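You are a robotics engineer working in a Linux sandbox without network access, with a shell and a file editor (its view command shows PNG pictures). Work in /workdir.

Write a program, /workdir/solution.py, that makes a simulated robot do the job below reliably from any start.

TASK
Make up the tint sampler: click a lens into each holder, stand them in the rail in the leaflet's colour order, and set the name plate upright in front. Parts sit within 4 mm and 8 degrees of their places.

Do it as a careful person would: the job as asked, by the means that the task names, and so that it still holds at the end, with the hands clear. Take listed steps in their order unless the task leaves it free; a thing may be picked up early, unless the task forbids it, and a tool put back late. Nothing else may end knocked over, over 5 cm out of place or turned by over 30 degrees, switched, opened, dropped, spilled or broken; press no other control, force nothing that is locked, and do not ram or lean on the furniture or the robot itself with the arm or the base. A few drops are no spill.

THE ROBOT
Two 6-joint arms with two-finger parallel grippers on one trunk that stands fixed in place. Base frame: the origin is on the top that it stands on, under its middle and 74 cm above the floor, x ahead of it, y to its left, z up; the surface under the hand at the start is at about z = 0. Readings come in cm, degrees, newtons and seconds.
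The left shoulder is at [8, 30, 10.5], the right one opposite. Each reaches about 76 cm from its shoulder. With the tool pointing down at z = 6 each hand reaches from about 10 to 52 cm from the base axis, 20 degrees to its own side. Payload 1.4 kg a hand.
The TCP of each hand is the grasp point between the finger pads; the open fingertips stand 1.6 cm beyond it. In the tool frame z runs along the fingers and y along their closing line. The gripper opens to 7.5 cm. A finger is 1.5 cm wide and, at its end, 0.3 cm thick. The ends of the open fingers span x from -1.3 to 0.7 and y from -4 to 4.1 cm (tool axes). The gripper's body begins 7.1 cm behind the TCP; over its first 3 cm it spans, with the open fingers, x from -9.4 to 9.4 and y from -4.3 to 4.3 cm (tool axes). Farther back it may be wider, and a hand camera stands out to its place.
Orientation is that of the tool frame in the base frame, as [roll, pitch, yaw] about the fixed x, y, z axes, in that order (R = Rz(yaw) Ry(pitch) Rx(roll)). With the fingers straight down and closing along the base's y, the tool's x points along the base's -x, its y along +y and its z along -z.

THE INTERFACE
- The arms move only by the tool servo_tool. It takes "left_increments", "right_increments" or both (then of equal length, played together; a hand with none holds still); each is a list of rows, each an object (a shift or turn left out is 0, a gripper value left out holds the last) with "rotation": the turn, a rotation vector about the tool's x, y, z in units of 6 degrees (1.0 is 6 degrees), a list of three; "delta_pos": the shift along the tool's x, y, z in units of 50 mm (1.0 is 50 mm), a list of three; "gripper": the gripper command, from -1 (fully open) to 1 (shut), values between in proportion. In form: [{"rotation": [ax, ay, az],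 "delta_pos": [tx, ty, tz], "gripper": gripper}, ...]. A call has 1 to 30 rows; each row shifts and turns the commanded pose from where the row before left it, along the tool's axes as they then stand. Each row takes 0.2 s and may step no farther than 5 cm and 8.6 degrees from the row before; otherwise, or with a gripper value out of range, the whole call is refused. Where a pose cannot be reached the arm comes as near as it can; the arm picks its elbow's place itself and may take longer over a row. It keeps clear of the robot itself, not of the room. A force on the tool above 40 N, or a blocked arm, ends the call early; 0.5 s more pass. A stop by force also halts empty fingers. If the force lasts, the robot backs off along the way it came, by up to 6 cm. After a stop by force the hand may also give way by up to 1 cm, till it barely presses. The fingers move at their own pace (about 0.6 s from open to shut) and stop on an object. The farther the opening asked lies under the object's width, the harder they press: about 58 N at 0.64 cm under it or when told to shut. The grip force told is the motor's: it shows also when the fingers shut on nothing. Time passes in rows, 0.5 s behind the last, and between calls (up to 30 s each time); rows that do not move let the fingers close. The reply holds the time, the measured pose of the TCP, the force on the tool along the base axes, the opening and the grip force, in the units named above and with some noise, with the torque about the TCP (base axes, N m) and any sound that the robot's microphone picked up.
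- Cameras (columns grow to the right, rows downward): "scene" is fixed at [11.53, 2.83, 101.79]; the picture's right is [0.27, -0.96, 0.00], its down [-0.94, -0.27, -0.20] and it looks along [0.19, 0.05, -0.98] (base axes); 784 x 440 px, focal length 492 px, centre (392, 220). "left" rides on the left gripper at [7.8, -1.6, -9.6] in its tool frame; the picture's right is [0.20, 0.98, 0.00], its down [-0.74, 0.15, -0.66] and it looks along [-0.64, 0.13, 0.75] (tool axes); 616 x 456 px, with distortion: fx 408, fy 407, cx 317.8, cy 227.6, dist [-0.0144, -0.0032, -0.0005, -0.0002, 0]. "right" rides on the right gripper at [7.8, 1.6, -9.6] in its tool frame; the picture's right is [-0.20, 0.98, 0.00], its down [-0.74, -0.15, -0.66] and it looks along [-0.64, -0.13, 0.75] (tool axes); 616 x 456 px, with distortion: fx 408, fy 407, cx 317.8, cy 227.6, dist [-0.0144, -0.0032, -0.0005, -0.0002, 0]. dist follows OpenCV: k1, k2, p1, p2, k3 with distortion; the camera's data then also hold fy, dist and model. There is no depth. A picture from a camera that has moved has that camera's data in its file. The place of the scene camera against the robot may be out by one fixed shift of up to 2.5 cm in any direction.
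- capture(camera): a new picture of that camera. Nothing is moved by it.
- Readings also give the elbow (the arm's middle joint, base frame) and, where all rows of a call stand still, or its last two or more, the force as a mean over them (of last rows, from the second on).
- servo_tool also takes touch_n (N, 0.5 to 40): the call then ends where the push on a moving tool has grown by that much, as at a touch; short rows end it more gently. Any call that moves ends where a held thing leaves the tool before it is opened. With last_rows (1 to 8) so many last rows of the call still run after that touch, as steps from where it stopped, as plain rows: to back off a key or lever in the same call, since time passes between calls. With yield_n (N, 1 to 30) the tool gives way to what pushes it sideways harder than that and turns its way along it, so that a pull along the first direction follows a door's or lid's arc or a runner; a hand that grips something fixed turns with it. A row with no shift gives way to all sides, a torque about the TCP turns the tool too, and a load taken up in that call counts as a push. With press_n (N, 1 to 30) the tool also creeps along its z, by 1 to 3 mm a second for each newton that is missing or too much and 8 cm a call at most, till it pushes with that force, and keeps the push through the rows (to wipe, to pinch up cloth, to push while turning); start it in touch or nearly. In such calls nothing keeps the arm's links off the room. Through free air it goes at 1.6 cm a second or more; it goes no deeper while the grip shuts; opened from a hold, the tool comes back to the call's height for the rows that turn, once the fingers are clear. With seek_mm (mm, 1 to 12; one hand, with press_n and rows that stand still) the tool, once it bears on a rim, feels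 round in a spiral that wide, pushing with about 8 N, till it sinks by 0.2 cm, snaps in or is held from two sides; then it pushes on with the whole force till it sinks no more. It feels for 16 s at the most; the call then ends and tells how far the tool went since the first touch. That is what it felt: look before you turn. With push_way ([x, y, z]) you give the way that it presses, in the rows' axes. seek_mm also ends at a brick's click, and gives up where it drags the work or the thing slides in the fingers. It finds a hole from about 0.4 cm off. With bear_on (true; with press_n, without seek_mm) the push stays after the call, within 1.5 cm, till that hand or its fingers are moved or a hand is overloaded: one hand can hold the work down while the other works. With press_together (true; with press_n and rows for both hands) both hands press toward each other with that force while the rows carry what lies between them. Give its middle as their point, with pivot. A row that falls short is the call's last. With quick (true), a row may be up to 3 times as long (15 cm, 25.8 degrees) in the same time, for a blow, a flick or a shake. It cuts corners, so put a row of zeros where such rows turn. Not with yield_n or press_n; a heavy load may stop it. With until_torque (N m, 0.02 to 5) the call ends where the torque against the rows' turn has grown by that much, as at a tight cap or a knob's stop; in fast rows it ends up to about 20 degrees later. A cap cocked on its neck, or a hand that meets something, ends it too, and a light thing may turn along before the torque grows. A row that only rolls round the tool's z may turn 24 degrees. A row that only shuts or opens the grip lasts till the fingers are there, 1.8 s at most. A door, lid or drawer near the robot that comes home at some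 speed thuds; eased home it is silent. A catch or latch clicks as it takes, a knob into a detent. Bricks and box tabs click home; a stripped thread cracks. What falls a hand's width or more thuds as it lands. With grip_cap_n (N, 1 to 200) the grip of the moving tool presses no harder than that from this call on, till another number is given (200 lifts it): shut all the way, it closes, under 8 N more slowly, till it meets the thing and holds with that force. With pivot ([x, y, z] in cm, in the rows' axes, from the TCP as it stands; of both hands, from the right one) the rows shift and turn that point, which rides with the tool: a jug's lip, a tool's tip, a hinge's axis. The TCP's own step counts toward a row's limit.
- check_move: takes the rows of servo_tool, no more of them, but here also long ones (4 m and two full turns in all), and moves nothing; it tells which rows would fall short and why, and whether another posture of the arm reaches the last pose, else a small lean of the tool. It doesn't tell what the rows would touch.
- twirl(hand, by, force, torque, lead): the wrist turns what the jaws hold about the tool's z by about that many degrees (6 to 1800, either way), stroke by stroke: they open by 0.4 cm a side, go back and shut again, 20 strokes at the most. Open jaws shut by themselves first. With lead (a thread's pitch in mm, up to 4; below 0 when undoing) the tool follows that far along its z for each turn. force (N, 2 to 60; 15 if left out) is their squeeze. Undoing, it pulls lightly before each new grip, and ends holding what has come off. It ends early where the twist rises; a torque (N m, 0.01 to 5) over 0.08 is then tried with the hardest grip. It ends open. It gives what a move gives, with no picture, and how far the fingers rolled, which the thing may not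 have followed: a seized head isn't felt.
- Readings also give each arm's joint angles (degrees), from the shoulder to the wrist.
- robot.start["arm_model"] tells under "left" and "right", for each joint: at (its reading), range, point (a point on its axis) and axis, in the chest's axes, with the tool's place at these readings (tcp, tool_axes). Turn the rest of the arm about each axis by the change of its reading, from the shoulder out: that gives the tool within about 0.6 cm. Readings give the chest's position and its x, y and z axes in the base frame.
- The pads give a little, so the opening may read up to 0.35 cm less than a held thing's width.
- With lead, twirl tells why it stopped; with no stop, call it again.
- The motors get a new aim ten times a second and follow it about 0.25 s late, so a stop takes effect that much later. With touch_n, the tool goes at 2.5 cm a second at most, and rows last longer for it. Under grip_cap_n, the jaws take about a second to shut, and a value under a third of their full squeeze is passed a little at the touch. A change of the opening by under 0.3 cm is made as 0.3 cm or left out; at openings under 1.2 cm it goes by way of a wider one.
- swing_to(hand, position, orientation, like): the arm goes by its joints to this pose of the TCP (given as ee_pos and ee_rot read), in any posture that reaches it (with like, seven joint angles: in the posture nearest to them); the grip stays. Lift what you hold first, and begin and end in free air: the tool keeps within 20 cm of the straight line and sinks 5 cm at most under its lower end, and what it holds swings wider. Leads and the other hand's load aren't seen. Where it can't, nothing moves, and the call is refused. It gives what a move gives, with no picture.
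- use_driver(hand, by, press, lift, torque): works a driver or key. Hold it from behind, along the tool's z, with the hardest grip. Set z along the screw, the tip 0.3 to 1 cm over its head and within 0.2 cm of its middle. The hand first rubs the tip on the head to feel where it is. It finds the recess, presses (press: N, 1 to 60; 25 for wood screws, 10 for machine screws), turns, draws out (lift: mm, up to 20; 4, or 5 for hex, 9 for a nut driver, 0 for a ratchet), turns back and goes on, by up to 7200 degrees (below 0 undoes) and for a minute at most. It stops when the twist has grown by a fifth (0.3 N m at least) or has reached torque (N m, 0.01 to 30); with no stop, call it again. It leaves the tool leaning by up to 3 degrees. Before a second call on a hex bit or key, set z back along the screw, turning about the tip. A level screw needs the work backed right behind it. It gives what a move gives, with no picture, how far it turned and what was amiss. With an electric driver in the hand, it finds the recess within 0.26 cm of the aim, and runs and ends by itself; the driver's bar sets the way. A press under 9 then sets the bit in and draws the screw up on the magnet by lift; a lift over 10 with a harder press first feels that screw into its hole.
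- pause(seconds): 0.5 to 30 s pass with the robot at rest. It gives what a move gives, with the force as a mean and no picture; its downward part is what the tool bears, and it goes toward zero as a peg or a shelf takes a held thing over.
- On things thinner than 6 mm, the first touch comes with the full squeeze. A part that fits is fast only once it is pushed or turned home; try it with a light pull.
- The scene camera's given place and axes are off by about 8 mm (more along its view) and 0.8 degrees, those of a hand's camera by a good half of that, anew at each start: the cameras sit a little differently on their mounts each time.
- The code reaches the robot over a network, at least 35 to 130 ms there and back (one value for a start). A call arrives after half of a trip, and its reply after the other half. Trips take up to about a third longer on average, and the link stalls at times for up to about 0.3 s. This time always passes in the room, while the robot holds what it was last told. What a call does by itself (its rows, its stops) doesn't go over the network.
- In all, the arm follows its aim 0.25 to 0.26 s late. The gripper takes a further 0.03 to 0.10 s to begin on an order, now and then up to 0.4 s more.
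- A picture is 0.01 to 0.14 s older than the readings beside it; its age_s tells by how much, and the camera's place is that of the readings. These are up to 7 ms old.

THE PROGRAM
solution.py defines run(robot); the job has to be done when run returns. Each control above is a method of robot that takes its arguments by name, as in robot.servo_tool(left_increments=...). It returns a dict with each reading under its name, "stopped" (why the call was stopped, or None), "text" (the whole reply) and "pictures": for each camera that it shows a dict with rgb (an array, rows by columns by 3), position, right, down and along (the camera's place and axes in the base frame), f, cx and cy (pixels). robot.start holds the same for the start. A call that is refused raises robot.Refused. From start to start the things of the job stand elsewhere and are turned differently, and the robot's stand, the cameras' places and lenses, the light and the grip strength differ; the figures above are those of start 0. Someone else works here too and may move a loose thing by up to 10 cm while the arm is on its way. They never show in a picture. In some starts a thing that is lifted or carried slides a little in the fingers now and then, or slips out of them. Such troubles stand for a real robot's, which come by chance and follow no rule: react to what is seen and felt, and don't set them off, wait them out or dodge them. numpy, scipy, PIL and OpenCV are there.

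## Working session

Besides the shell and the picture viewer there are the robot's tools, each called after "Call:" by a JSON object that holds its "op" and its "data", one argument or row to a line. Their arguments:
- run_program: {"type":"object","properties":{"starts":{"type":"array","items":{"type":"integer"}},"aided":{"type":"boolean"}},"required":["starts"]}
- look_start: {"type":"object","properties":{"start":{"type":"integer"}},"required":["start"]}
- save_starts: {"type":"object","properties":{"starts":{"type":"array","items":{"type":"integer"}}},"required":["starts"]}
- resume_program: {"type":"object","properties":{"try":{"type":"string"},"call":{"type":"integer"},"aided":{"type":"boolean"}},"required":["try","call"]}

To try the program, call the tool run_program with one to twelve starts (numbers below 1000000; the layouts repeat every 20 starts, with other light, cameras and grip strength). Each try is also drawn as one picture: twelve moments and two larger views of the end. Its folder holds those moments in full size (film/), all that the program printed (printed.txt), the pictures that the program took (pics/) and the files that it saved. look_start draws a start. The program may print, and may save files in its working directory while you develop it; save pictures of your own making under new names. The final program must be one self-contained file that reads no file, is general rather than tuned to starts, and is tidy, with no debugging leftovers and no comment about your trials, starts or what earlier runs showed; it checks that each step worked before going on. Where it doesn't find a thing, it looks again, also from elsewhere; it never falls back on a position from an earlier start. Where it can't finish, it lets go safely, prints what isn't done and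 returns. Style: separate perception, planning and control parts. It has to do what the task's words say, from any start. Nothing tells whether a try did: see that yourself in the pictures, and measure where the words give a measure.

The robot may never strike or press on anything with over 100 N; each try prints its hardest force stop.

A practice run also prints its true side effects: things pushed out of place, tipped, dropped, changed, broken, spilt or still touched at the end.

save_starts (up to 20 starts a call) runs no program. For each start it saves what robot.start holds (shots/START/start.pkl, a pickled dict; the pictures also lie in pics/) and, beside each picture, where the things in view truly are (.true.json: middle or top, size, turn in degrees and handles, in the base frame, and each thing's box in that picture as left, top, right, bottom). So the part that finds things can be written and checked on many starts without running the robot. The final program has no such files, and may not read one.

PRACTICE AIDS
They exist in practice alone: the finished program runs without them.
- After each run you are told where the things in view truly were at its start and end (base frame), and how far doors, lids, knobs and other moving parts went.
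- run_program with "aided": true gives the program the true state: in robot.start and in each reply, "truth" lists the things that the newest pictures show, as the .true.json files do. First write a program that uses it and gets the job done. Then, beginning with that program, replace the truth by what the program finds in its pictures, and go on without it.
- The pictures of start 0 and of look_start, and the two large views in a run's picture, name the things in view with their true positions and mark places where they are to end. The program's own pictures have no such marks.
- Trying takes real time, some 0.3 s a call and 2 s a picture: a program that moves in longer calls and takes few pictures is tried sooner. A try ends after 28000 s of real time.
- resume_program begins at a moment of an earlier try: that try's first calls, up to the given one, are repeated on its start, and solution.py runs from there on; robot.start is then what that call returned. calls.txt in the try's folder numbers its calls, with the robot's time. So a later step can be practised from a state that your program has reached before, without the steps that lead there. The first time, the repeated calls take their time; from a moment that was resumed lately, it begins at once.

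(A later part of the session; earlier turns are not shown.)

View /workdir/dev/m1.png

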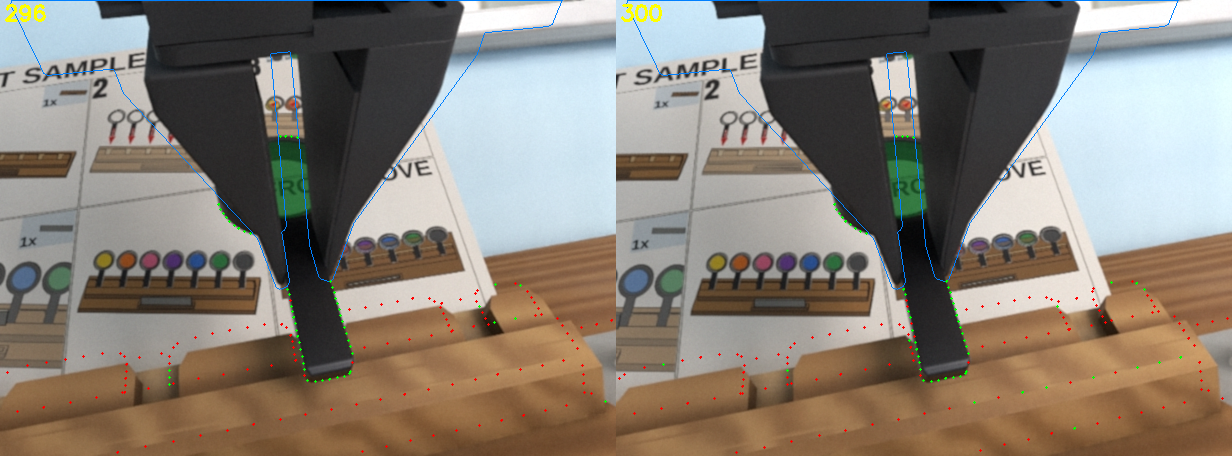

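```bash
cd /workdir/dev && wc -l p*.py && cat p3_view.py
```

```text
    89 p1_geom.py
   380 p2_shapes.py
   157 p35_model.py
   258 p3_view.py
   442 p4_find.py
    58 p5_leaflet.py
   193 p65_moves.py
   137 p6_plan.py
   239 p7_control.py
   471 p8_job.py
    27 pc.py
    10 probe.py
  2461 total


# ======================================================================================
# Perception: fitting shapes to pictures
# ======================================================================================

EDGE_NOISE_PX = 1.0
EDGE_SPACING_PX = 4.0
LEAST_EDGE_STRENGTH = 3.0
GLARE_WEIGHT = 0.35  # of an edge whose contrast is the wrong way round
MOUNT_SPREAD = np.array([0.8, 0.8, 1.4, 0.6, 0.6, 0.6])


def stated_camera_pose(picture):
    axes = np.array([picture['right'], picture['down'], picture['along']]).T
    return pose(Rotation.from_matrix(axes).as_matrix(), picture['position'])


class View:
    """One picture of a hand camera."""

    def __init__(self, picture):
        self.rgb = np.asarray(picture['rgb'])
        self.height, self.width = self.rgb.shape[:2]
        self.focal = np.array([picture['f'], picture.get('fy', picture['f'])], float)
        self.centre = np.array([picture['cx'], picture['cy']], float)
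        self.distortion = np.array(picture.get('dist', np.zeros(5)), float)
        self.smooth = cv2.GaussianBlur(self.rgb.astype(np.float32), (0, 0), 0.6)
        self.paleness = np.log(self.smooth.min(2) + 15.0)
        self.blocked = np.zeros((self.height, self.width), np.uint8)

    def project(self, points):
        """Pixels of points given in the camera's frame; far outside the picture for points beside it."""
        depth = points[..., 2]
        x, y = (points[..., i] / np.maximum(depth, 1e-3) for i in (0, 1))
        square = np.minimum(x * x + y * y, 2.0)
        k1, k2, p1, p2, k3 = self.distortion
        scale = 1 + square * (k1 + square * (k2 + square * k3))
        xc, yc = np.clip(x, -1.5, 1.5), np.clip(y, -1.5, 1.5)
        bent = np.stack([x * scale + 2 * p1 * xc * yc + p2 * (square + 2 * xc * xc),
                         y * scale + 2 * p2 * xc * yc + p1 * (square + 2 * yc * yc)], -1)
        return np.where(depth[..., None] > 0.5, np.clip(bent, -20, 20), -20.0) * self.focal + self.centre

    def shows(self, pixels, margin=3):
        column, row = np.round(pixels[..., 0]).astype(int), np.round(pixels[..., 1]).astype(int)
        inside = (column >= margin) & (row >= margin) & (column < self.width - margin) & (row < self.height - margin)
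        return inside & (self.blocked[np.where(inside, row, 0), np.where(inside, column, 0)] == 0)

    def block(self, points, margin=4):
        """Hide the convex hull of points in the camera's frame."""
        hull = cv2.convexHull(np.round(self.project(points)).astype(np.int32))
        cv2.fillConvexPoly(self.blocked, hull, 1)
        cv2.polylines(self.blocked, [hull], True, 1, 2 * margin)

    @staticmethod
    def sample(image, pixels):
        grid = np.asarray(pixels, np.float32).reshape(len(pixels), -1, 2)
        values = cv2.remap(image, grid[..., 0], grid[..., 1], cv2.INTER_LINEAR, borderMode=cv2.BORDER_REPLICATE)
        return values.reshape(np.shape(pixels)[:-1] + image.shape[2:])

    def pixels_and_normals(self, points, ways):
        pixels = self.project(points)
        along = unit(self.project(points + 0.01 * ways) - pixels)
        return pixels, np.c_[-along[:, 1], along[:, 0]]

    def find_edges(self, pixels, normals, contrast, reach):
        """How far along each normal the likeliest edge lies, and its strength."""
        steps = np.arange(-reach - 1, reach + 1.01, 0.5)
        line = pixels[:, None] + steps[None, :, None] * normals[:, None]
        sideways = np.c_[normals[:, 1], -normals[:, 0]][:, None]
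        profile = np.mean([self.sample(self.smooth, line + side * sideways) for side in (-1.2, 0, 1.2)], axis=0)
        slope = np.sqrt(((profile[:, 2:] - profile[:, :-2]) ** 2).mean(2))
        palest = profile.min(2)
        slope[(palest[:, 2:] - palest[:, :-2]) * contrast[:, None] < 0] *= GLARE_WEIGHT
        middle = slope[:, 1:-1]
        is_peak = (middle >= slope[:, 2:]) & (middle >= slope[:, :-2])
        nearness = np.exp(-0.5 * (steps[2:-2] / (0.7 * reach)) ** 2)
        merit = is_peak * np.minimum(middle, 16 + 0.2 * middle) * nearness
        best, each = merit.argmax(1), np.arange(len(pixels))
        before, peak, after = slope[each, best], slope[each, best + 1], slope[each, best + 2]
        offset = steps[best + 2] + 0.25 * (before - after) / np.minimum(before - 2 * peak + after, -1e-6)
        found = merit.max(1) > 0
        return np.where(found, offset, 0.0), np.where(found, peak, 0.0)


class Body:
    """A shape at a pose.  Its slack tells how far it may be off along and about its own axes."""

    def __init__(self, shape, frame, slack=(0, 0, 0, 0, 0, 0)):
        self.shape = shape
        self.frame = frame
        self.slack = np.array(slack, float)
        self.seen = 0
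        self.support = 0.0


def visible_edges(view, camera, body, bodies):
    """The edge points of a body, in its own frame, that the camera should see."""
    to_body = inverse(body.frame) @ camera
    points, ways, contrast = body.shape.edges(to_body[:3, 3])
    pixels = view.project(carry(inverse(to_body), points))
    travelled = np.cumsum(np.minimum(np.linalg.norm(np.diff(pixels, axis=0, prepend=-99), axis=1), EDGE_SPACING_PX))
    seen = view.shows(pixels) & (np.diff(travelled // EDGE_SPACING_PX, prepend=-1) > 0)
    points, ways, contrast = points[seen], ways[seen], contrast[seen]
    seen = np.ones(len(points), bool)
    for other in bodies:
        if other is not body and len(points):
            to_other = inverse(other.frame)
            eye, there = carry(to_other, camera[:3, 3]), carry(to_other @ body.frame, points)
            for solid in other.shape.solids:
                seen &= ~solid.hides(eye, there, 0.08)
    return points[seen], ways[seen], contrast[seen]


def outline_merits(view, points, ways, contrast, moved, blur):
    """How well an outline, given in the camera's frame, lies on the picture in each of its moved places."""
    paleness = cv2.GaussianBlur(view.paleness, (0, 0), 0.7 * blur)
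    across = 1.2 * blur * view.pixels_and_normals(points, ways)[1]
    pixels = view.project(moved)
    rise = view.sample(paleness, pixels + across) - view.sample(paleness, pixels - across)
    return (np.clip(np.where(contrast != 0, rise, np.abs(rise) / 2), -0.2, 0.45) * view.shows(pixels)).sum(1)


def coarse_shift(view, camera, bodies, reach, hiders=(), rolls=(0.0,)):
    """The turn of the camera, up to reach pixels, that lays the bodies' outlines best on the picture."""
    lines = []
    for body in bodies:
        points, ways, contrast = visible_edges(view, camera, body, list(bodies) + list(hiders))
        to_camera = inverse(camera) @ body.frame
        known = contrast != 0
        lines.append((carry(to_camera, points[known]), ways[known] @ to_camera[:3, :3].T, contrast[known]))
    points, ways, contrast = joined(lines)
    if len(points) < 8:
        return np.zeros(6)
    step = max(1.5, reach / 14)
    grid = np.arange(-reach, reach + 0.1, step) / view.focal[0]
    turns = np.array(list(itertools.product(grid, grid, np.radians(rolls))))
    moved = np.einsum('pi,kij->kpj', points, Rotation.from_rotvec(turns).as_matrix())
    merit = outline_merits(view, points, ways, contrast, moved, step)
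    merit *= 1 - 0.15 * (turns[:, :2] ** 2).sum(1) / grid[-1] ** 2
    return np.r_[0, 0, 0, np.degrees(turns[merit.argmax()])]


def coarse_nudge(view, camera, body, reach, hiders=()):
    """The nudge of a body, up to reach along and about its axes, that lays its outline best on the picture."""
    points, ways, contrast = visible_edges(view, camera, body, hiders)
    if len(points) < 8 or not any(reach):
        return np.zeros(6)
    steps = np.array(list(itertools.product(*[np.linspace(-r, r, 13 if r else 1) for r in reach])))
    to_camera = inverse(camera) @ body.frame
    rotations = Rotation.from_rotvec(steps[:, 3:], degrees=True).as_matrix()
    moved = carry(to_camera, np.einsum('kij,pj->kpi', rotations, points) + steps[:, None, :3])
    merit = outline_merits(view, carry(to_camera, points), ways @ to_camera[:3, :3].T, contrast, moved, 2.0)
    return steps[merit.argmax()]


def fit_bodies(view, camera, certainty, bodies, reaches=(8, 5, 3, 2), hiders=(), start=None):
    """Move the camera and the bodies that have slack until the bodies' edges lie on the picture's.

    certainty is the information matrix of the camera's pose, or None for a camera that is known.
    Returns the camera's pose and the information that the picture gave about it.
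    """
    loose = [np.flatnonzero(body.slack) for body in bodies]
    columns = np.cumsum([6] + [len(axes) for axes in loose])
    prior = np.diag(np.concatenate([np.zeros(6)] + [b.slack[axes] ** -2.0 for b, axes in zip(bodies, loose)]))
    prior[:6, :6] = 1e9 * np.eye(6) if certainty is None else certainty
    expected_camera, expected = camera, [body.frame for body in bodies]
    camera = camera if start is None else start
    gained = np.zeros_like(prior)
    for reach in reaches:
        matches = [match_edges(view, camera, body, list(bodies) + list(hiders), reach) for body in bodies]
        for _ in range(4):
            gained, pull = np.zeros_like(prior), np.zeros(len(prior))
            for i, (body, (points, targets, normals)) in enumerate(zip(bodies, matches)):
                misfit, by_camera, by_body = edge_misfit(view, camera, body, points, targets, normals)
                weight = 1 / (1 + (misfit / (0.3 * reach)) ** 2) ** 2 / EDGE_NOISE_PX ** 2
                where = np.r_[0:6, columns[i]:columns[i + 1]]
                slope = np.c_[by_camera, by_body[:, loose[i]]]
                gained[np.ix_(where, where)] += slope.T @ (weight[:, None] * slope)
                pull[where] += slope.T @ (weight * misfit)
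                body.support = np.sum(np.abs(misfit) < 1.0) / max(body.seen, 1)
            drift = np.concatenate([step_between(expected_camera, camera)] + [
                step_between(frame, body.frame)[axes] for frame, body, axes in zip(expected, bodies, loose)])
            change = -np.linalg.solve(gained + prior, pull + prior @ drift)
            camera = nudged(camera, change[:6])
            for i, body in enumerate(bodies):
                step = np.zeros(6)
                step[loose[i]] = change[columns[i]:columns[i + 1]]
                body.frame = nudged(body.frame, step)
    rest = (gained + prior)[6:, 6:]
    return camera, gained[:6, :6] - gained[:6, 6:] @ np.linalg.solve(rest, gained[6:, :6])


def fitted_anew(view, camera, body, slack, search, hiders=()):
    """A copy of a body that is fitted after a coarse search, up to so far along and about its axes."""
    hiders = [hider for hider in hiders if hider is not body]
    trial = Body(body.shape, nudged(body.frame, coarse_nudge(view, camera, body, search, hiders)), slack)
    for reaches in ((8, 5, 3), (2,)):
        fit_bodies(view, camera, None, [trial], reaches, hiders)
    return trial


def match_edges(view, camera, body, bodies, reach):
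    points, ways, contrast = visible_edges(view, camera, body, bodies)
    body.seen = len(points)
    if not len(points):
        return points, np.zeros((0, 2)), np.zeros((0, 2))
    to_camera = inverse(camera) @ body.frame
    pixels, normals = view.pixels_and_normals(carry(to_camera, points), ways @ to_camera[:3, :3].T)
    offset, strength = view.find_edges(pixels, normals, contrast, reach)
    targets = pixels + offset[:, None] * normals
    found = (strength > LEAST_EDGE_STRENGTH) & view.shows(targets)
    return points[found], targets[found], normals[found]


def edge_misfit(view, camera, body, points, targets, normals):
    """Distances in pixels from the edges found, and their slopes by a nudge of the camera and of the body."""
    to_camera = inverse(camera) @ body.frame
    seen = carry(to_camera, points)
    misfit = ((view.project(seen) - targets) * normals).sum(1)
    scaled = normals * view.focal / seen[:, 2:]
    slope = np.c_[scaled, -(scaled * seen[:, :2]).sum(1) / seen[:, 2]]
    own_slope = slope @ to_camera[:3, :3]
    by_camera = -np.c_[slope, np.radians(np.cross(seen, slope))]
    return misfit, by_camera, np.c_[own_slope, np.radians(np.cross(points, own_slope))]


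def block_fingers(view, mount, gap):
    fingers, to_camera = FingersShape(gap), inverse(mount)
    for side in (1, -1):
        view.block(carry(to_camera, fingers.corners(side)[:5]))
        upper = np.r_[FINGER_OUTLINE[[0, 4, 5]], [[0.6, 0.0, -1.42]], FINGER_ROOT]
        view.block(carry(to_camera, fingers.corners(side, upper)))
    view.block(carry(to_camera, box_corners((-3.0, 1.5), (-4.3, 4.3), (-8.0, -7.0))))


def fit_mount(pictures, stated):
    """The camera's true pose on the tool, from pictures of the fingers at known openings, and how well it fits."""
    views = [View(dict(picture, rgb=np.dstack([np.max(picture['rgb'], 2)] * 3))) for picture, _ in pictures]
    fingers = [Body(FingersShape(gap), np.eye(4)) for _, gap in pictures]
    across = np.linspace(-1.8, 1.8, 23)
    shifts = np.array(list(itertools.product(across, across, np.linspace(-2.5, 2.5, 11))))
    merit = np.zeros(len(shifts))
    for view, body in zip(views, fingers):
        points, ways, contrast = (column[::3] for column in visible_edges(view, stated, body, []))
        points = carry(inverse(stated), points)
        merit += outline_merits(view, points, ways @ stated[:3, :3], contrast, points - shifts[:, None], 4.0)

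    def misfits(step):
        edges = [edge_misfit(view, nudged(stated, step), body, *match)[0]
                 for view, body, match in zip(views, fingers, matches)]
        return np.concatenate(edges + [step / MOUNT_SPREAD])

    step = np.r_[shifts[merit.argmax()], 0, 0, 0]
    for reach in (9, 6, 4, 3, 2, 2):
        matches = [match_edges(view, nudged(stated, step), body, [], reach) for view, body in zip(views, fingers)]
        step = least_squares(misfits, step, loss='cauchy', f_scale=0.3 * reach).x
    return nudged(stated, step), np.sum(np.abs(misfits(step)[:-6]) < 1) / sum(body.seen for body in fingers)
```

```bash
cd /workdir/dev && cat p4_find.py
```

```text
# ======================================================================================
# Perception: finding things
# ======================================================================================

CHART_CELL = 0.2
CHART_AREA = ((-34.0, 12.0), (-50.0, 50.0))
FIRM_HOLD = (0.03, 0.02, 0.015, 0.3, 0.2, 0.3)
LOOSE_HOLD = (0.4, 0.02, 0.4, 0.5, 6.0, 0.5)
NO_SEARCH = (0, 0, 0, 0, 0, 0)
LYING_SLACK = (0.1, 0.1, 0.0, 0.0, 0.0, 1.0)
STAND_SLACK = (0.05, 0.05, 0.0, 0.0, 0.0, 0.1)
TOUCHED_STAND_SLACK = (0.2, 0.1, 0.0, 0.0, 0.0, 0.6)
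JUST_OVER_RING = 3.5
DEEPER_ON_BOARD = 1.4
SAME_TINT = 0.45


class Sighting:
    """A picture, and the true pose of the camera that took it."""

    def __init__(self, view, camera):
        self.view, self.camera = view, camera

    def read(self, image, points):
        """An image's values where these points are seen; NaN where they are not."""
        pixels = self.view.project(carry(inverse(self.camera), points))
        values = self.view.sample(image, pixels)
        values[~self.view.shows(pixels)] = np.nan
        return values


def level_grid(xs, ys, z):
    return np.stack(np.meshgrid(xs, ys, [z], indexing='ij'), -1)[:, :, 0]


def rough_stand_pose(sightings):
    """Where a pale board with a wooden stand on it, on a wooden table, matches the pictures best."""
    grid = level_grid(np.arange(0.0, 75.0), np.arange(-75.0, 75.0), BOARD_TOP + 0.5)
    neutral = np.zeros(grid.shape[:2])
    for sighting in sightings:
        colour = sighting.read(cv2.GaussianBlur(sighting.view.smooth, (0, 0), 3), grid) + 5
        near = np.linalg.norm(grid - sighting.camera[:3, 3], axis=-1) < 45
        neutral += near * np.nan_to_num(np.clip((colour[..., 2] / colour[..., 0] - 0.68) / 0.15, -1, 1))
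    offsets = level_grid(np.arange(-45.0, 46.0), np.arange(-55.0, 56.0), 0.0)
    best = (-np.inf, None)
    for yaw in range(-24, 25, 3):
        x, y = np.moveaxis(offsets @ turn(Z * yaw), -1, 0)[:2]
        on_board = (np.abs(x + STAND_BEHIND_BOARD_MIDDLE) < BOARD_HALF[0]) & (np.abs(y) < BOARD_HALF[1])
        at_stand = (x > -BASE_HALF[0]) & (np.abs(y) < BASE_HALF[1])
        may_be_leaflet = x > BOARD_HALF[0] - STAND_BEHIND_BOARD_MIDDLE + 3
        weight = 1.0 * (on_board & ~at_stand) + 0.5 * may_be_leaflet
        merit = cv2.filter2D(neutral, -1, weight, borderType=cv2.BORDER_CONSTANT)
        row, column = np.unravel_index(merit.argmax(), merit.shape)
        best = max(best, (merit.max(), flat_pose(*grid[row, column, :2], 0.0, yaw)), key=lambda option: option[0])
    return best[1]


def likely_poses(sighting, shape, z, count):
    """The level poses at this height where the shape's probes show the most contrast, best first."""
    xs, ys = (np.arange(low, high, CHART_CELL) for low, high in CHART_AREA)
    grid = level_grid(xs, ys, z + shape.probes[0, 0, 2])
    chart = sighting.read(cv2.GaussianBlur(sighting.view.paleness, (0, 0), 1.5), grid)
    seen = np.isfinite(chart)
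    if not seen.any():
        return []
    part = np.ix_(seen.any(1), seen.any(0))
    grid, chart = grid[part], chart[part]
    rim = int(np.abs(shape.probes).max() / CHART_CELL) + 8
    padded = np.pad(chart, rim, constant_values=np.nan)
    merit, best_yaw = np.zeros(chart.shape), np.zeros(chart.shape)
    for yaw in shape.yaws:
        total = np.zeros(chart.shape, np.float32)
        for pair in np.round(shape.probes @ turn(Z * yaw).T / CHART_CELL).astype(int) + rim:
            dark, pale = (padded[i:i + chart.shape[0], j:j + chart.shape[1]] for i, j, _ in pair)
            rise = np.clip(pale - dark, -0.5, 0.5)
            np.add(total, rise, out=total, where=np.isfinite(rise))
        best_yaw[total > merit] = yaw
        merit = np.maximum(merit, total)
    merit = cv2.GaussianBlur(merit, (0, 0), 1.0) / len(shape.probes)
    peaks = np.argwhere((merit == ndimage.maximum_filter(merit, 15)) & (merit > 0.12))
    peaks = sorted(map(tuple, peaks), key=lambda peak: -merit[peak])[:count]
    return [flat_pose(*grid[peak][:2], z, best_yaw[peak]) for peak in peaks]


class Thing(Body):
    """A loose thing.  Its kind tells how many there are, and at which heights they may lie."""

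    least_seen = 25
    searches = [(0.6, 0.6, 0, 0, 0, 6)]

    def __init__(self, shape, frame):
        super().__init__(shape, frame, LYING_SLACK)
        self.tints = []
        self.slot = None
        self.placed = False
        self.lost = False
        self.troubles = 0

    @property
    def tint(self):
        return np.median(self.tints, axis=0)

    def share_in(self, sighting):
        """How much of the thing lies in the free part of a picture."""
        return np.isfinite(sighting.read(sighting.view.paleness, carry(self.frame, self.shape.probes[:, 0]))).mean()

    def stands_out(self, sighting):
        dark, pale = sighting.read(sighting.view.paleness, carry(self.frame, self.shape.probes)).T
        return np.sum(pale - dark > 0.08) > 0.75 * np.isfinite(pale - dark).sum()

    def is_confirmed(self):
        """Whether the latest look showed it where it is believed to be."""
        return not self.lost and self.seen >= 15 and self.support >= 0.5

    def found_as(self, body):
        self.shape, self.frame, self.slack = body.shape, body.frame, body.slack
        self.seen, self.support = body.seen, body.support
        self.lost = self.placed = False

    def looks(self):
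        """The shapes that it may have when it is found again."""
        return [self.shape]

    def middle(self):
        return carry(self.frame, self.shape.probes[:, 0].mean(0))


class Lens(Thing):
    name, count, bare = 'lens', SLOTS, LensShape()
    heights = (PEDESTAL_TOP + LENS_THICKNESS / 2, BOARD_TOP + LENS_THICKNESS / 2)
    sure_support = 0.85


class Holder(Thing):
    name, count, bare, filled = 'holder', SLOTS, HolderShape(False), HolderShape(True)
    heights = (BOARD_TOP,)
    sure_support = 0.82
    slack_in_slot, search_in_slot, support_in_slot = (0.15, 0.05, 0.1, 0.0, 1.5, 1.0), (2.4, 0, 0.6, 0, 0, 4), 0.7
    seated = (0.3, 0.5, 0.7, 6.0, 6.0, 6.0)
    lens, clicked = None, False


class Plate(Thing):
    name, count, bare, free = 'name plate', 1, PlateShape(True), PlateShape(False)
    heights = (BOARD_TOP,)
    sure_support, least_seen = 0.85, 80
    searches = [(1.2, 1.4, 0, 0, 0, 6), (2.0, 0.3, 0, 0, 0, 0)]
    slack_in_slot, search_in_slot, support_in_slot = (0.1, 0.05, 0.1, 1.5, 1.0, 1.0), (1.5, 0, 0.9, 0, 7, 0), 0.8
    seated = (0.3, 0.3, 0.25, 6.0, 2.5, 3.0)

    def looks(self):
        return [self.bare, self.free]


def things_in(sighting, kind, shape, known):
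    """The things of a kind and shape that a picture shows clearly, other than the known bodies."""
    found = []
    for z in kind.heights:
        for frame in likely_poses(sighting, shape, z, kind.count + 2):
            thing = kind(shape, frame)
            if thing.share_in(sighting) < 0.8 or any(is_same_place(thing, other) for other in known):
                continue
            for search in kind.searches:
                thing.found_as(fitted_anew(sighting.view, sighting.camera, thing, LYING_SLACK, search, known))
            if thing.seen >= kind.least_seen and thing.support > kind.sure_support and thing.stands_out(sighting):
                found.append(thing)
    distinct = []
    for thing in sorted(found, key=lambda thing: -thing.support):
        if not any(is_same_place(thing, other) for other in distinct):
            distinct.append(thing)
    return distinct


def is_same_place(thing, other):
    comparable = type(thing) is type(other) or (isinstance(thing, Lens) and isinstance(other, Holder))
    return comparable and np.linalg.norm((thing.frame - other.frame)[:2, 3]) < 3.0


def fit_landmarks(view, camera, bodies):
    """The camera's pose that fits these bodies best, from a rough one."""
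    certainty = np.diag(np.array([2.0, 2.0, 1.5, 4.0, 4.0, 4.0]) ** -2.0)
    fits = []
    for shift in (np.zeros(3), X, -X, Y, -Y):
        start = shifted(camera, 1.5 * shift)
        start = nudged(start, coarse_shift(view, start, bodies, 60, rolls=(-4, -2, 0, 2, 4)))
        fitted, information = fit_bodies(view, camera, certainty, bodies, (20, 14, 12, 9, 6, 4, 3, 2), start=start)
        seen = sum(body.seen for body in bodies)
        fits.append((sum(body.seen * body.support for body in bodies) / max(seen, 1), seen, fitted, information))
    return max(fits, key=lambda fit: fit[0])


def fit_camera(view, expected, covariance, bodies, hiders):
    """The camera's pose by the known bodies, and the information about it; None if they do not fit the picture."""
    fits = []
    for search, rolls, reaches in ((0, (), (8, 5, 3, 2)), (20, (-1, 0, 1), (8, 5, 3, 2)),
                                   (60, (-4, -2, 0, 2, 4), (14, 12, 9, 6, 4, 3, 2))):
        trials = [Body(body.shape, body.frame, body.slack) for body in bodies]
        start = nudged(expected, coarse_shift(view, expected, trials, search, hiders, rolls)) if search else None
        certainty = np.linalg.inv((9 + search) * covariance)
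        camera, information = fit_bodies(view, expected, certainty, trials, reaches, hiders, start)
        seen = np.array([body.seen for body in trials])
        fitting = seen * [body.support for body in trials]
        gone = np.argmax((seen - fitting) * [body.slack.any() and body.support < 0.4 for body in trials])
        kept = (np.arange(len(trials)) != gone) | (gone == 0)
        support = fitting.sum() / max(1, seen.sum())
        if fitting[kept].sum() > max(12, 0.65 * seen[kept].sum()):
            fits.append((support - 0.02 * np.sqrt(search / 2), camera, information))
            if support > 0.8:
                break
    return max(fits, key=lambda fit: fit[0])[1:] if fits else None


def tint_of(sighting, thing):
    """How much red, green and blue a lens, loose or in a holder, takes out of the board's white."""
    radii = (1.5, 1.65, 1.8) if isinstance(thing, Lens) else (0.4, 0.8, 1.2)
    height = 0.0 if isinstance(thing, Lens) else RING_LEDGE
    inside, around = (sighting.read(sighting.view.smooth, carry(thing.frame, points)) for points in (
        np.concatenate([circle(radius, 16)[0] + Z * height for radius in radii]), circle(4.0, 48)[0]))
    around = around[np.isfinite(around[:, 0])]
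    palest = around[around.min(1) >= np.percentile(around.min(1), 60)]
    tint = np.log(np.median(palest, axis=0) + 5) - np.log(np.nanmedian(inside, axis=0) + 5)
    return tint if thing.frame[2, 3] > PEDESTAL_TOP else tint / DEEPER_ON_BOARD


def tint_distance(first, second):
    """How unlike two tints are; the hue counts for more than the depth."""
    difference = first - second
    return np.linalg.norm(difference - 0.6 * difference.mean(-1, keepdims=True), axis=-1)


def tint_mismatch(known, seen):
    """How far a tint is from a known one, which may look a little deeper or paler."""
    return tint_distance(seen, np.outer(np.linspace(0.75, 1.3, 12), known)).min()


def shows_lens(tint, lens):
    return tint_mismatch(lens.tint, tint) < min(SAME_TINT, tint_distance(tint, 0.0))


def fit_load(view, mount, load):
    """How a held thing sits in the fingers: as it did, unless the picture shows that it has slid."""
    fits = [Body(load.shape, load.frame, FIRM_HOLD)]
    fit_bodies(view, mount, None, fits, (3, 2))
    for search in (NO_SEARCH, (1.0, 0, 0.8, 0, 15, 0)):
        if fits[-1].support <= 0.85:
            fits.append(fitted_anew(view, mount, load, LOOSE_HOLD, search))
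    return fits[np.argmax([fit.support - 0.08 * rank for rank, fit in enumerate(fits)])]


# ======================================================================================
# Perception: what is known about the bench
# ======================================================================================

class Bench:
    """The stand, the loose things and their props, kept up to date by every look."""

    def __init__(self):
        self.board = Body(BoardShape(), np.eye(4))
        self.stand = Body(StandShape(), np.eye(4), STAND_SLACK)
        self.things = []
        self.props = []
        self.held = None

    def all(self, kind):
        return [thing for thing in self.things if isinstance(thing, kind)]

    def resting(self):
        return [thing for thing in self.things if thing is not self.held and not thing.lost]

    def bodies(self):
        return [self.stand] + self.resting() + self.props

    def obstacles(self):
        """All that the arms keep clear of.  A lost thing may be standing in its slot."""
        goals = [(thing, self.goal_of(thing)) for thing in self.things if thing.lost]
        return self.bodies() + [Body(thing.shape, goal) for thing, goal in goals if goal is not None]

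    def missing(self, kind):
        """How many things of a kind have not been seen yet."""
        inside_holders = sum(holder.lens is not None for holder in self.all(Holder)) if kind is Lens else 0
        return kind.count - len(self.all(kind)) - inside_holders

    def goal_of(self, thing):
        """Where a thing has to end, or None while it is not ready for that."""
        if isinstance(thing, Plate):
            return self.stand.frame @ PLATE_PLACE
        is_ready = isinstance(thing, Holder) and thing.clicked
        return self.stand.frame @ slot_place(thing.lens.slot) if is_ready else None

    def is_home(self, thing):
        turns = (0, 180) if isinstance(thing, Plate) else (0,)
        return thing.placed and not thing.lost and any(
            (np.abs(step_between(self.goal_of(thing) @ flat_pose(0, 0, 0, yaw), thing.frame)) < thing.seated).all()
            for yaw in turns)

    def take(self, thing):
        """Note that a thing is held.  The plate leaves its rest behind."""
        if thing.shape is Plate.bare:
            self.props.append(Body(PropShape(thing.shape.rest), thing.frame))
            thing.shape = Plate.free
        self.held, thing.placed = thing, False

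    def fill(self, holder, lens):
        self.things.remove(lens)
        lens.lost = False
        holder.lens, holder.shape, holder.tints = lens, Holder.filled, [lens.tint]

    def empty(self, holder):
        holder.lens.lost = True
        self.things.append(holder.lens)
        holder.lens, holder.shape, holder.tints, holder.clicked = None, Holder.bare, [np.zeros(3)], False

    def first_look(self, arm):
        """Tie an arm's estimate to the stand.  False if the picture does not show the stand clearly."""
        landmarks = [self.board, Body(self.stand.shape, self.stand.frame)]
        support, seen, camera, information = fit_landmarks(arm.view(), arm.true.camera(), landmarks)
        spread = np.sqrt(np.diag(np.linalg.inv(information + 1e-4 * np.eye(6))))
        if support < 0.78 or seen < 120 or spread[:3].max() > 0.25:
            return False
        arm.true.correct(camera, information)
        return True

    def look(self, arm):
        """Take a picture, learn from it where the arm and the things are, and note what has gone."""
        view = arm.view()
        if arm.load is not None:
            self.watch_load(arm, view)
        landmarks = [self.board, self.stand] + self.resting()
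        fit = fit_camera(view, arm.true.camera(), arm.true.camera_covariance(), landmarks, self.props)
        if fit is None:
            return None
        arm.true.correct(*fit)
        sighting = Sighting(view, arm.true.camera())
        self.track_stand(sighting)
        self.track_things(sighting)
        self.search(sighting)
        return sighting

    def watch_load(self, arm, view):
        """Measure how the held thing sits in the fingers, then hide it from the rest of the look.

        A lens just over a dark ring has no clear outline, and is not measured there.
        """
        if not isinstance(self.held, Lens) or (arm.tool() @ arm.load.frame)[2, 3] > JUST_OVER_RING:
            load = fit_load(view, arm.true.mount, arm.load)
            arm.load.support = load.support
            if load.support > 0.5:
                arm.load.frame = load.frame
        for solid in arm.load.shape.solids:
            view.block(carry(inverse(arm.true.mount) @ arm.load.frame, solid.corners))

    def track_stand(self, sighting):
        """The stand is not fixed to the board.  Follow it, together with what stands in it."""
        view, camera, stand, hiders = sighting.view, sighting.camera, self.stand, self.resting() + self.props
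        before = stand.frame
        fit_bodies(view, camera, None, [stand], (6, 3, 2), hiders)
        if stand.seen >= 80 and stand.support < 0.7:
            shoved = fitted_anew(view, camera, stand, TOUCHED_STAND_SLACK, (1.0, 0.5, 0, 0, 0, 2.5), hiders)
            if shoved.support > stand.support + 0.15:
                stand.frame, stand.support = shoved.frame, shoved.support
        if stand.seen < 60 or stand.support < 0.6:
            stand.frame = before
        elif stand.support > 0.75:
            stand.slack = np.array(STAND_SLACK)
        for thing in self.things:
            if thing.placed:
                thing.frame = stand.frame @ inverse(before) @ thing.frame

    def note_touch(self):
        self.stand.slack = np.array(TOUCHED_STAND_SLACK)

    def track_things(self, sighting):
        things = self.resting()
        frames = [thing.frame for thing in things]
        fit_bodies(sighting.view, sighting.camera, None, things, (6, 3, 2), [self.stand] + self.props)
        for thing, frame in zip(things, frames):
            if thing.shape is Plate.bare and thing.seen >= thing.least_seen and thing.support < thing.sure_support:
                slid = fitted_anew(sighting.view, sighting.camera, thing, thing.slack, thing.searches[-1], self.bodies())
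                if slid.support > max(thing.sure_support, thing.support + 0.05):
                    thing.found_as(slid)
            if not thing.is_confirmed():
                thing.frame = frame
                thing.lost = thing.support < 0.35 and thing.seen >= 25 and thing.share_in(sighting) > 0.6
            elif thing.placed and thing.seen * thing.support < 35:
                thing.frame = frame
            elif isinstance(thing, Lens) and thing.share_in(sighting) > 0.9:
                thing.tints.append(tint_of(sighting, thing))

    def search(self, sighting):
        """Take in the lost things, and those not seen before, that a picture shows."""
        for thing in [thing for thing in self.things if thing.lost]:
            if isinstance(thing, Lens):
                self.search_holders(sighting, thing)
            elif self.goal_of(thing) is not None:
                self.search_slot(sighting, thing)
        for kind in (Holder, Lens, Plate):
            lost = [shape for thing in self.all(kind) if thing.lost for shape in thing.looks()]
            for shape in dict.fromkeys(lost + [kind.bare] * self.missing(kind)):
                for thing in things_in(sighting, kind, shape, self.bodies()):
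                    if kind is not Plate:
                        thing.tints.append(tint_of(sighting, thing))
                    if not self.recognise(thing) and self.missing(kind):
                        self.admit(thing)

    def search_holders(self, sighting, lens):
        """A lens that has slipped may have fallen into a ring."""
        for holder in self.all(Holder):
            if holder.lens is None and holder.is_confirmed() and holder.share_in(sighting) > 0.9 \
                    and shows_lens(tint_of(sighting, holder), lens):
                return self.fill(holder, lens)

    def search_slot(self, sighting, thing):
        """Take in a holder or plate if it stands in its slot.  The plate has to be seen whole and from its face."""
        home, slack = Thing(thing.looks()[-1], self.goal_of(thing)), np.array(thing.slack_in_slot)
        facing = abs(unit(carry(inverse(home.frame), sighting.camera[:3, 3]))[1])
        if isinstance(thing, Plate) and (facing < 0.35 or home.share_in(sighting) < 0.9):
            return
        for search in (NO_SEARCH, thing.search_in_slot):
            trial = fitted_anew(sighting.view, sighting.camera, home, 3 * slack, search, self.bodies())
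            if trial.seen >= 40 and trial.support > thing.support_in_slot:
                thing.found_as(trial)
                thing.slack, thing.placed = slack, True
                return

    def recognise(self, found):
        """Give a lost thing the place of this one, if it looks the same."""
        def unlikeness(thing):
            return tint_mismatch(thing.tint, found.tint) if thing.tints else 0.0

        lost = [thing for thing in self.all(type(found)) if thing.lost and unlikeness(thing) < SAME_TINT]
        if lost:
            thing = min(lost, key=lambda thing: 30 * unlikeness(thing) + np.linalg.norm(thing.middle() - found.middle()))
            thing.found_as(found)
        return bool(lost)

    def admit(self, thing):
        """Take in a new thing, and the pedestal that a lens comes on."""
        self.things.append(thing)
        if isinstance(thing, Lens) and thing.frame[2, 3] > PEDESTAL_TOP:
            self.props.append(Body(PropShape(disc(PEDESTAL_RADIUS, BOARD_TOP, PEDESTAL_TOP)), flat_pose(*thing.frame[:2, 3], 0.0)))
```

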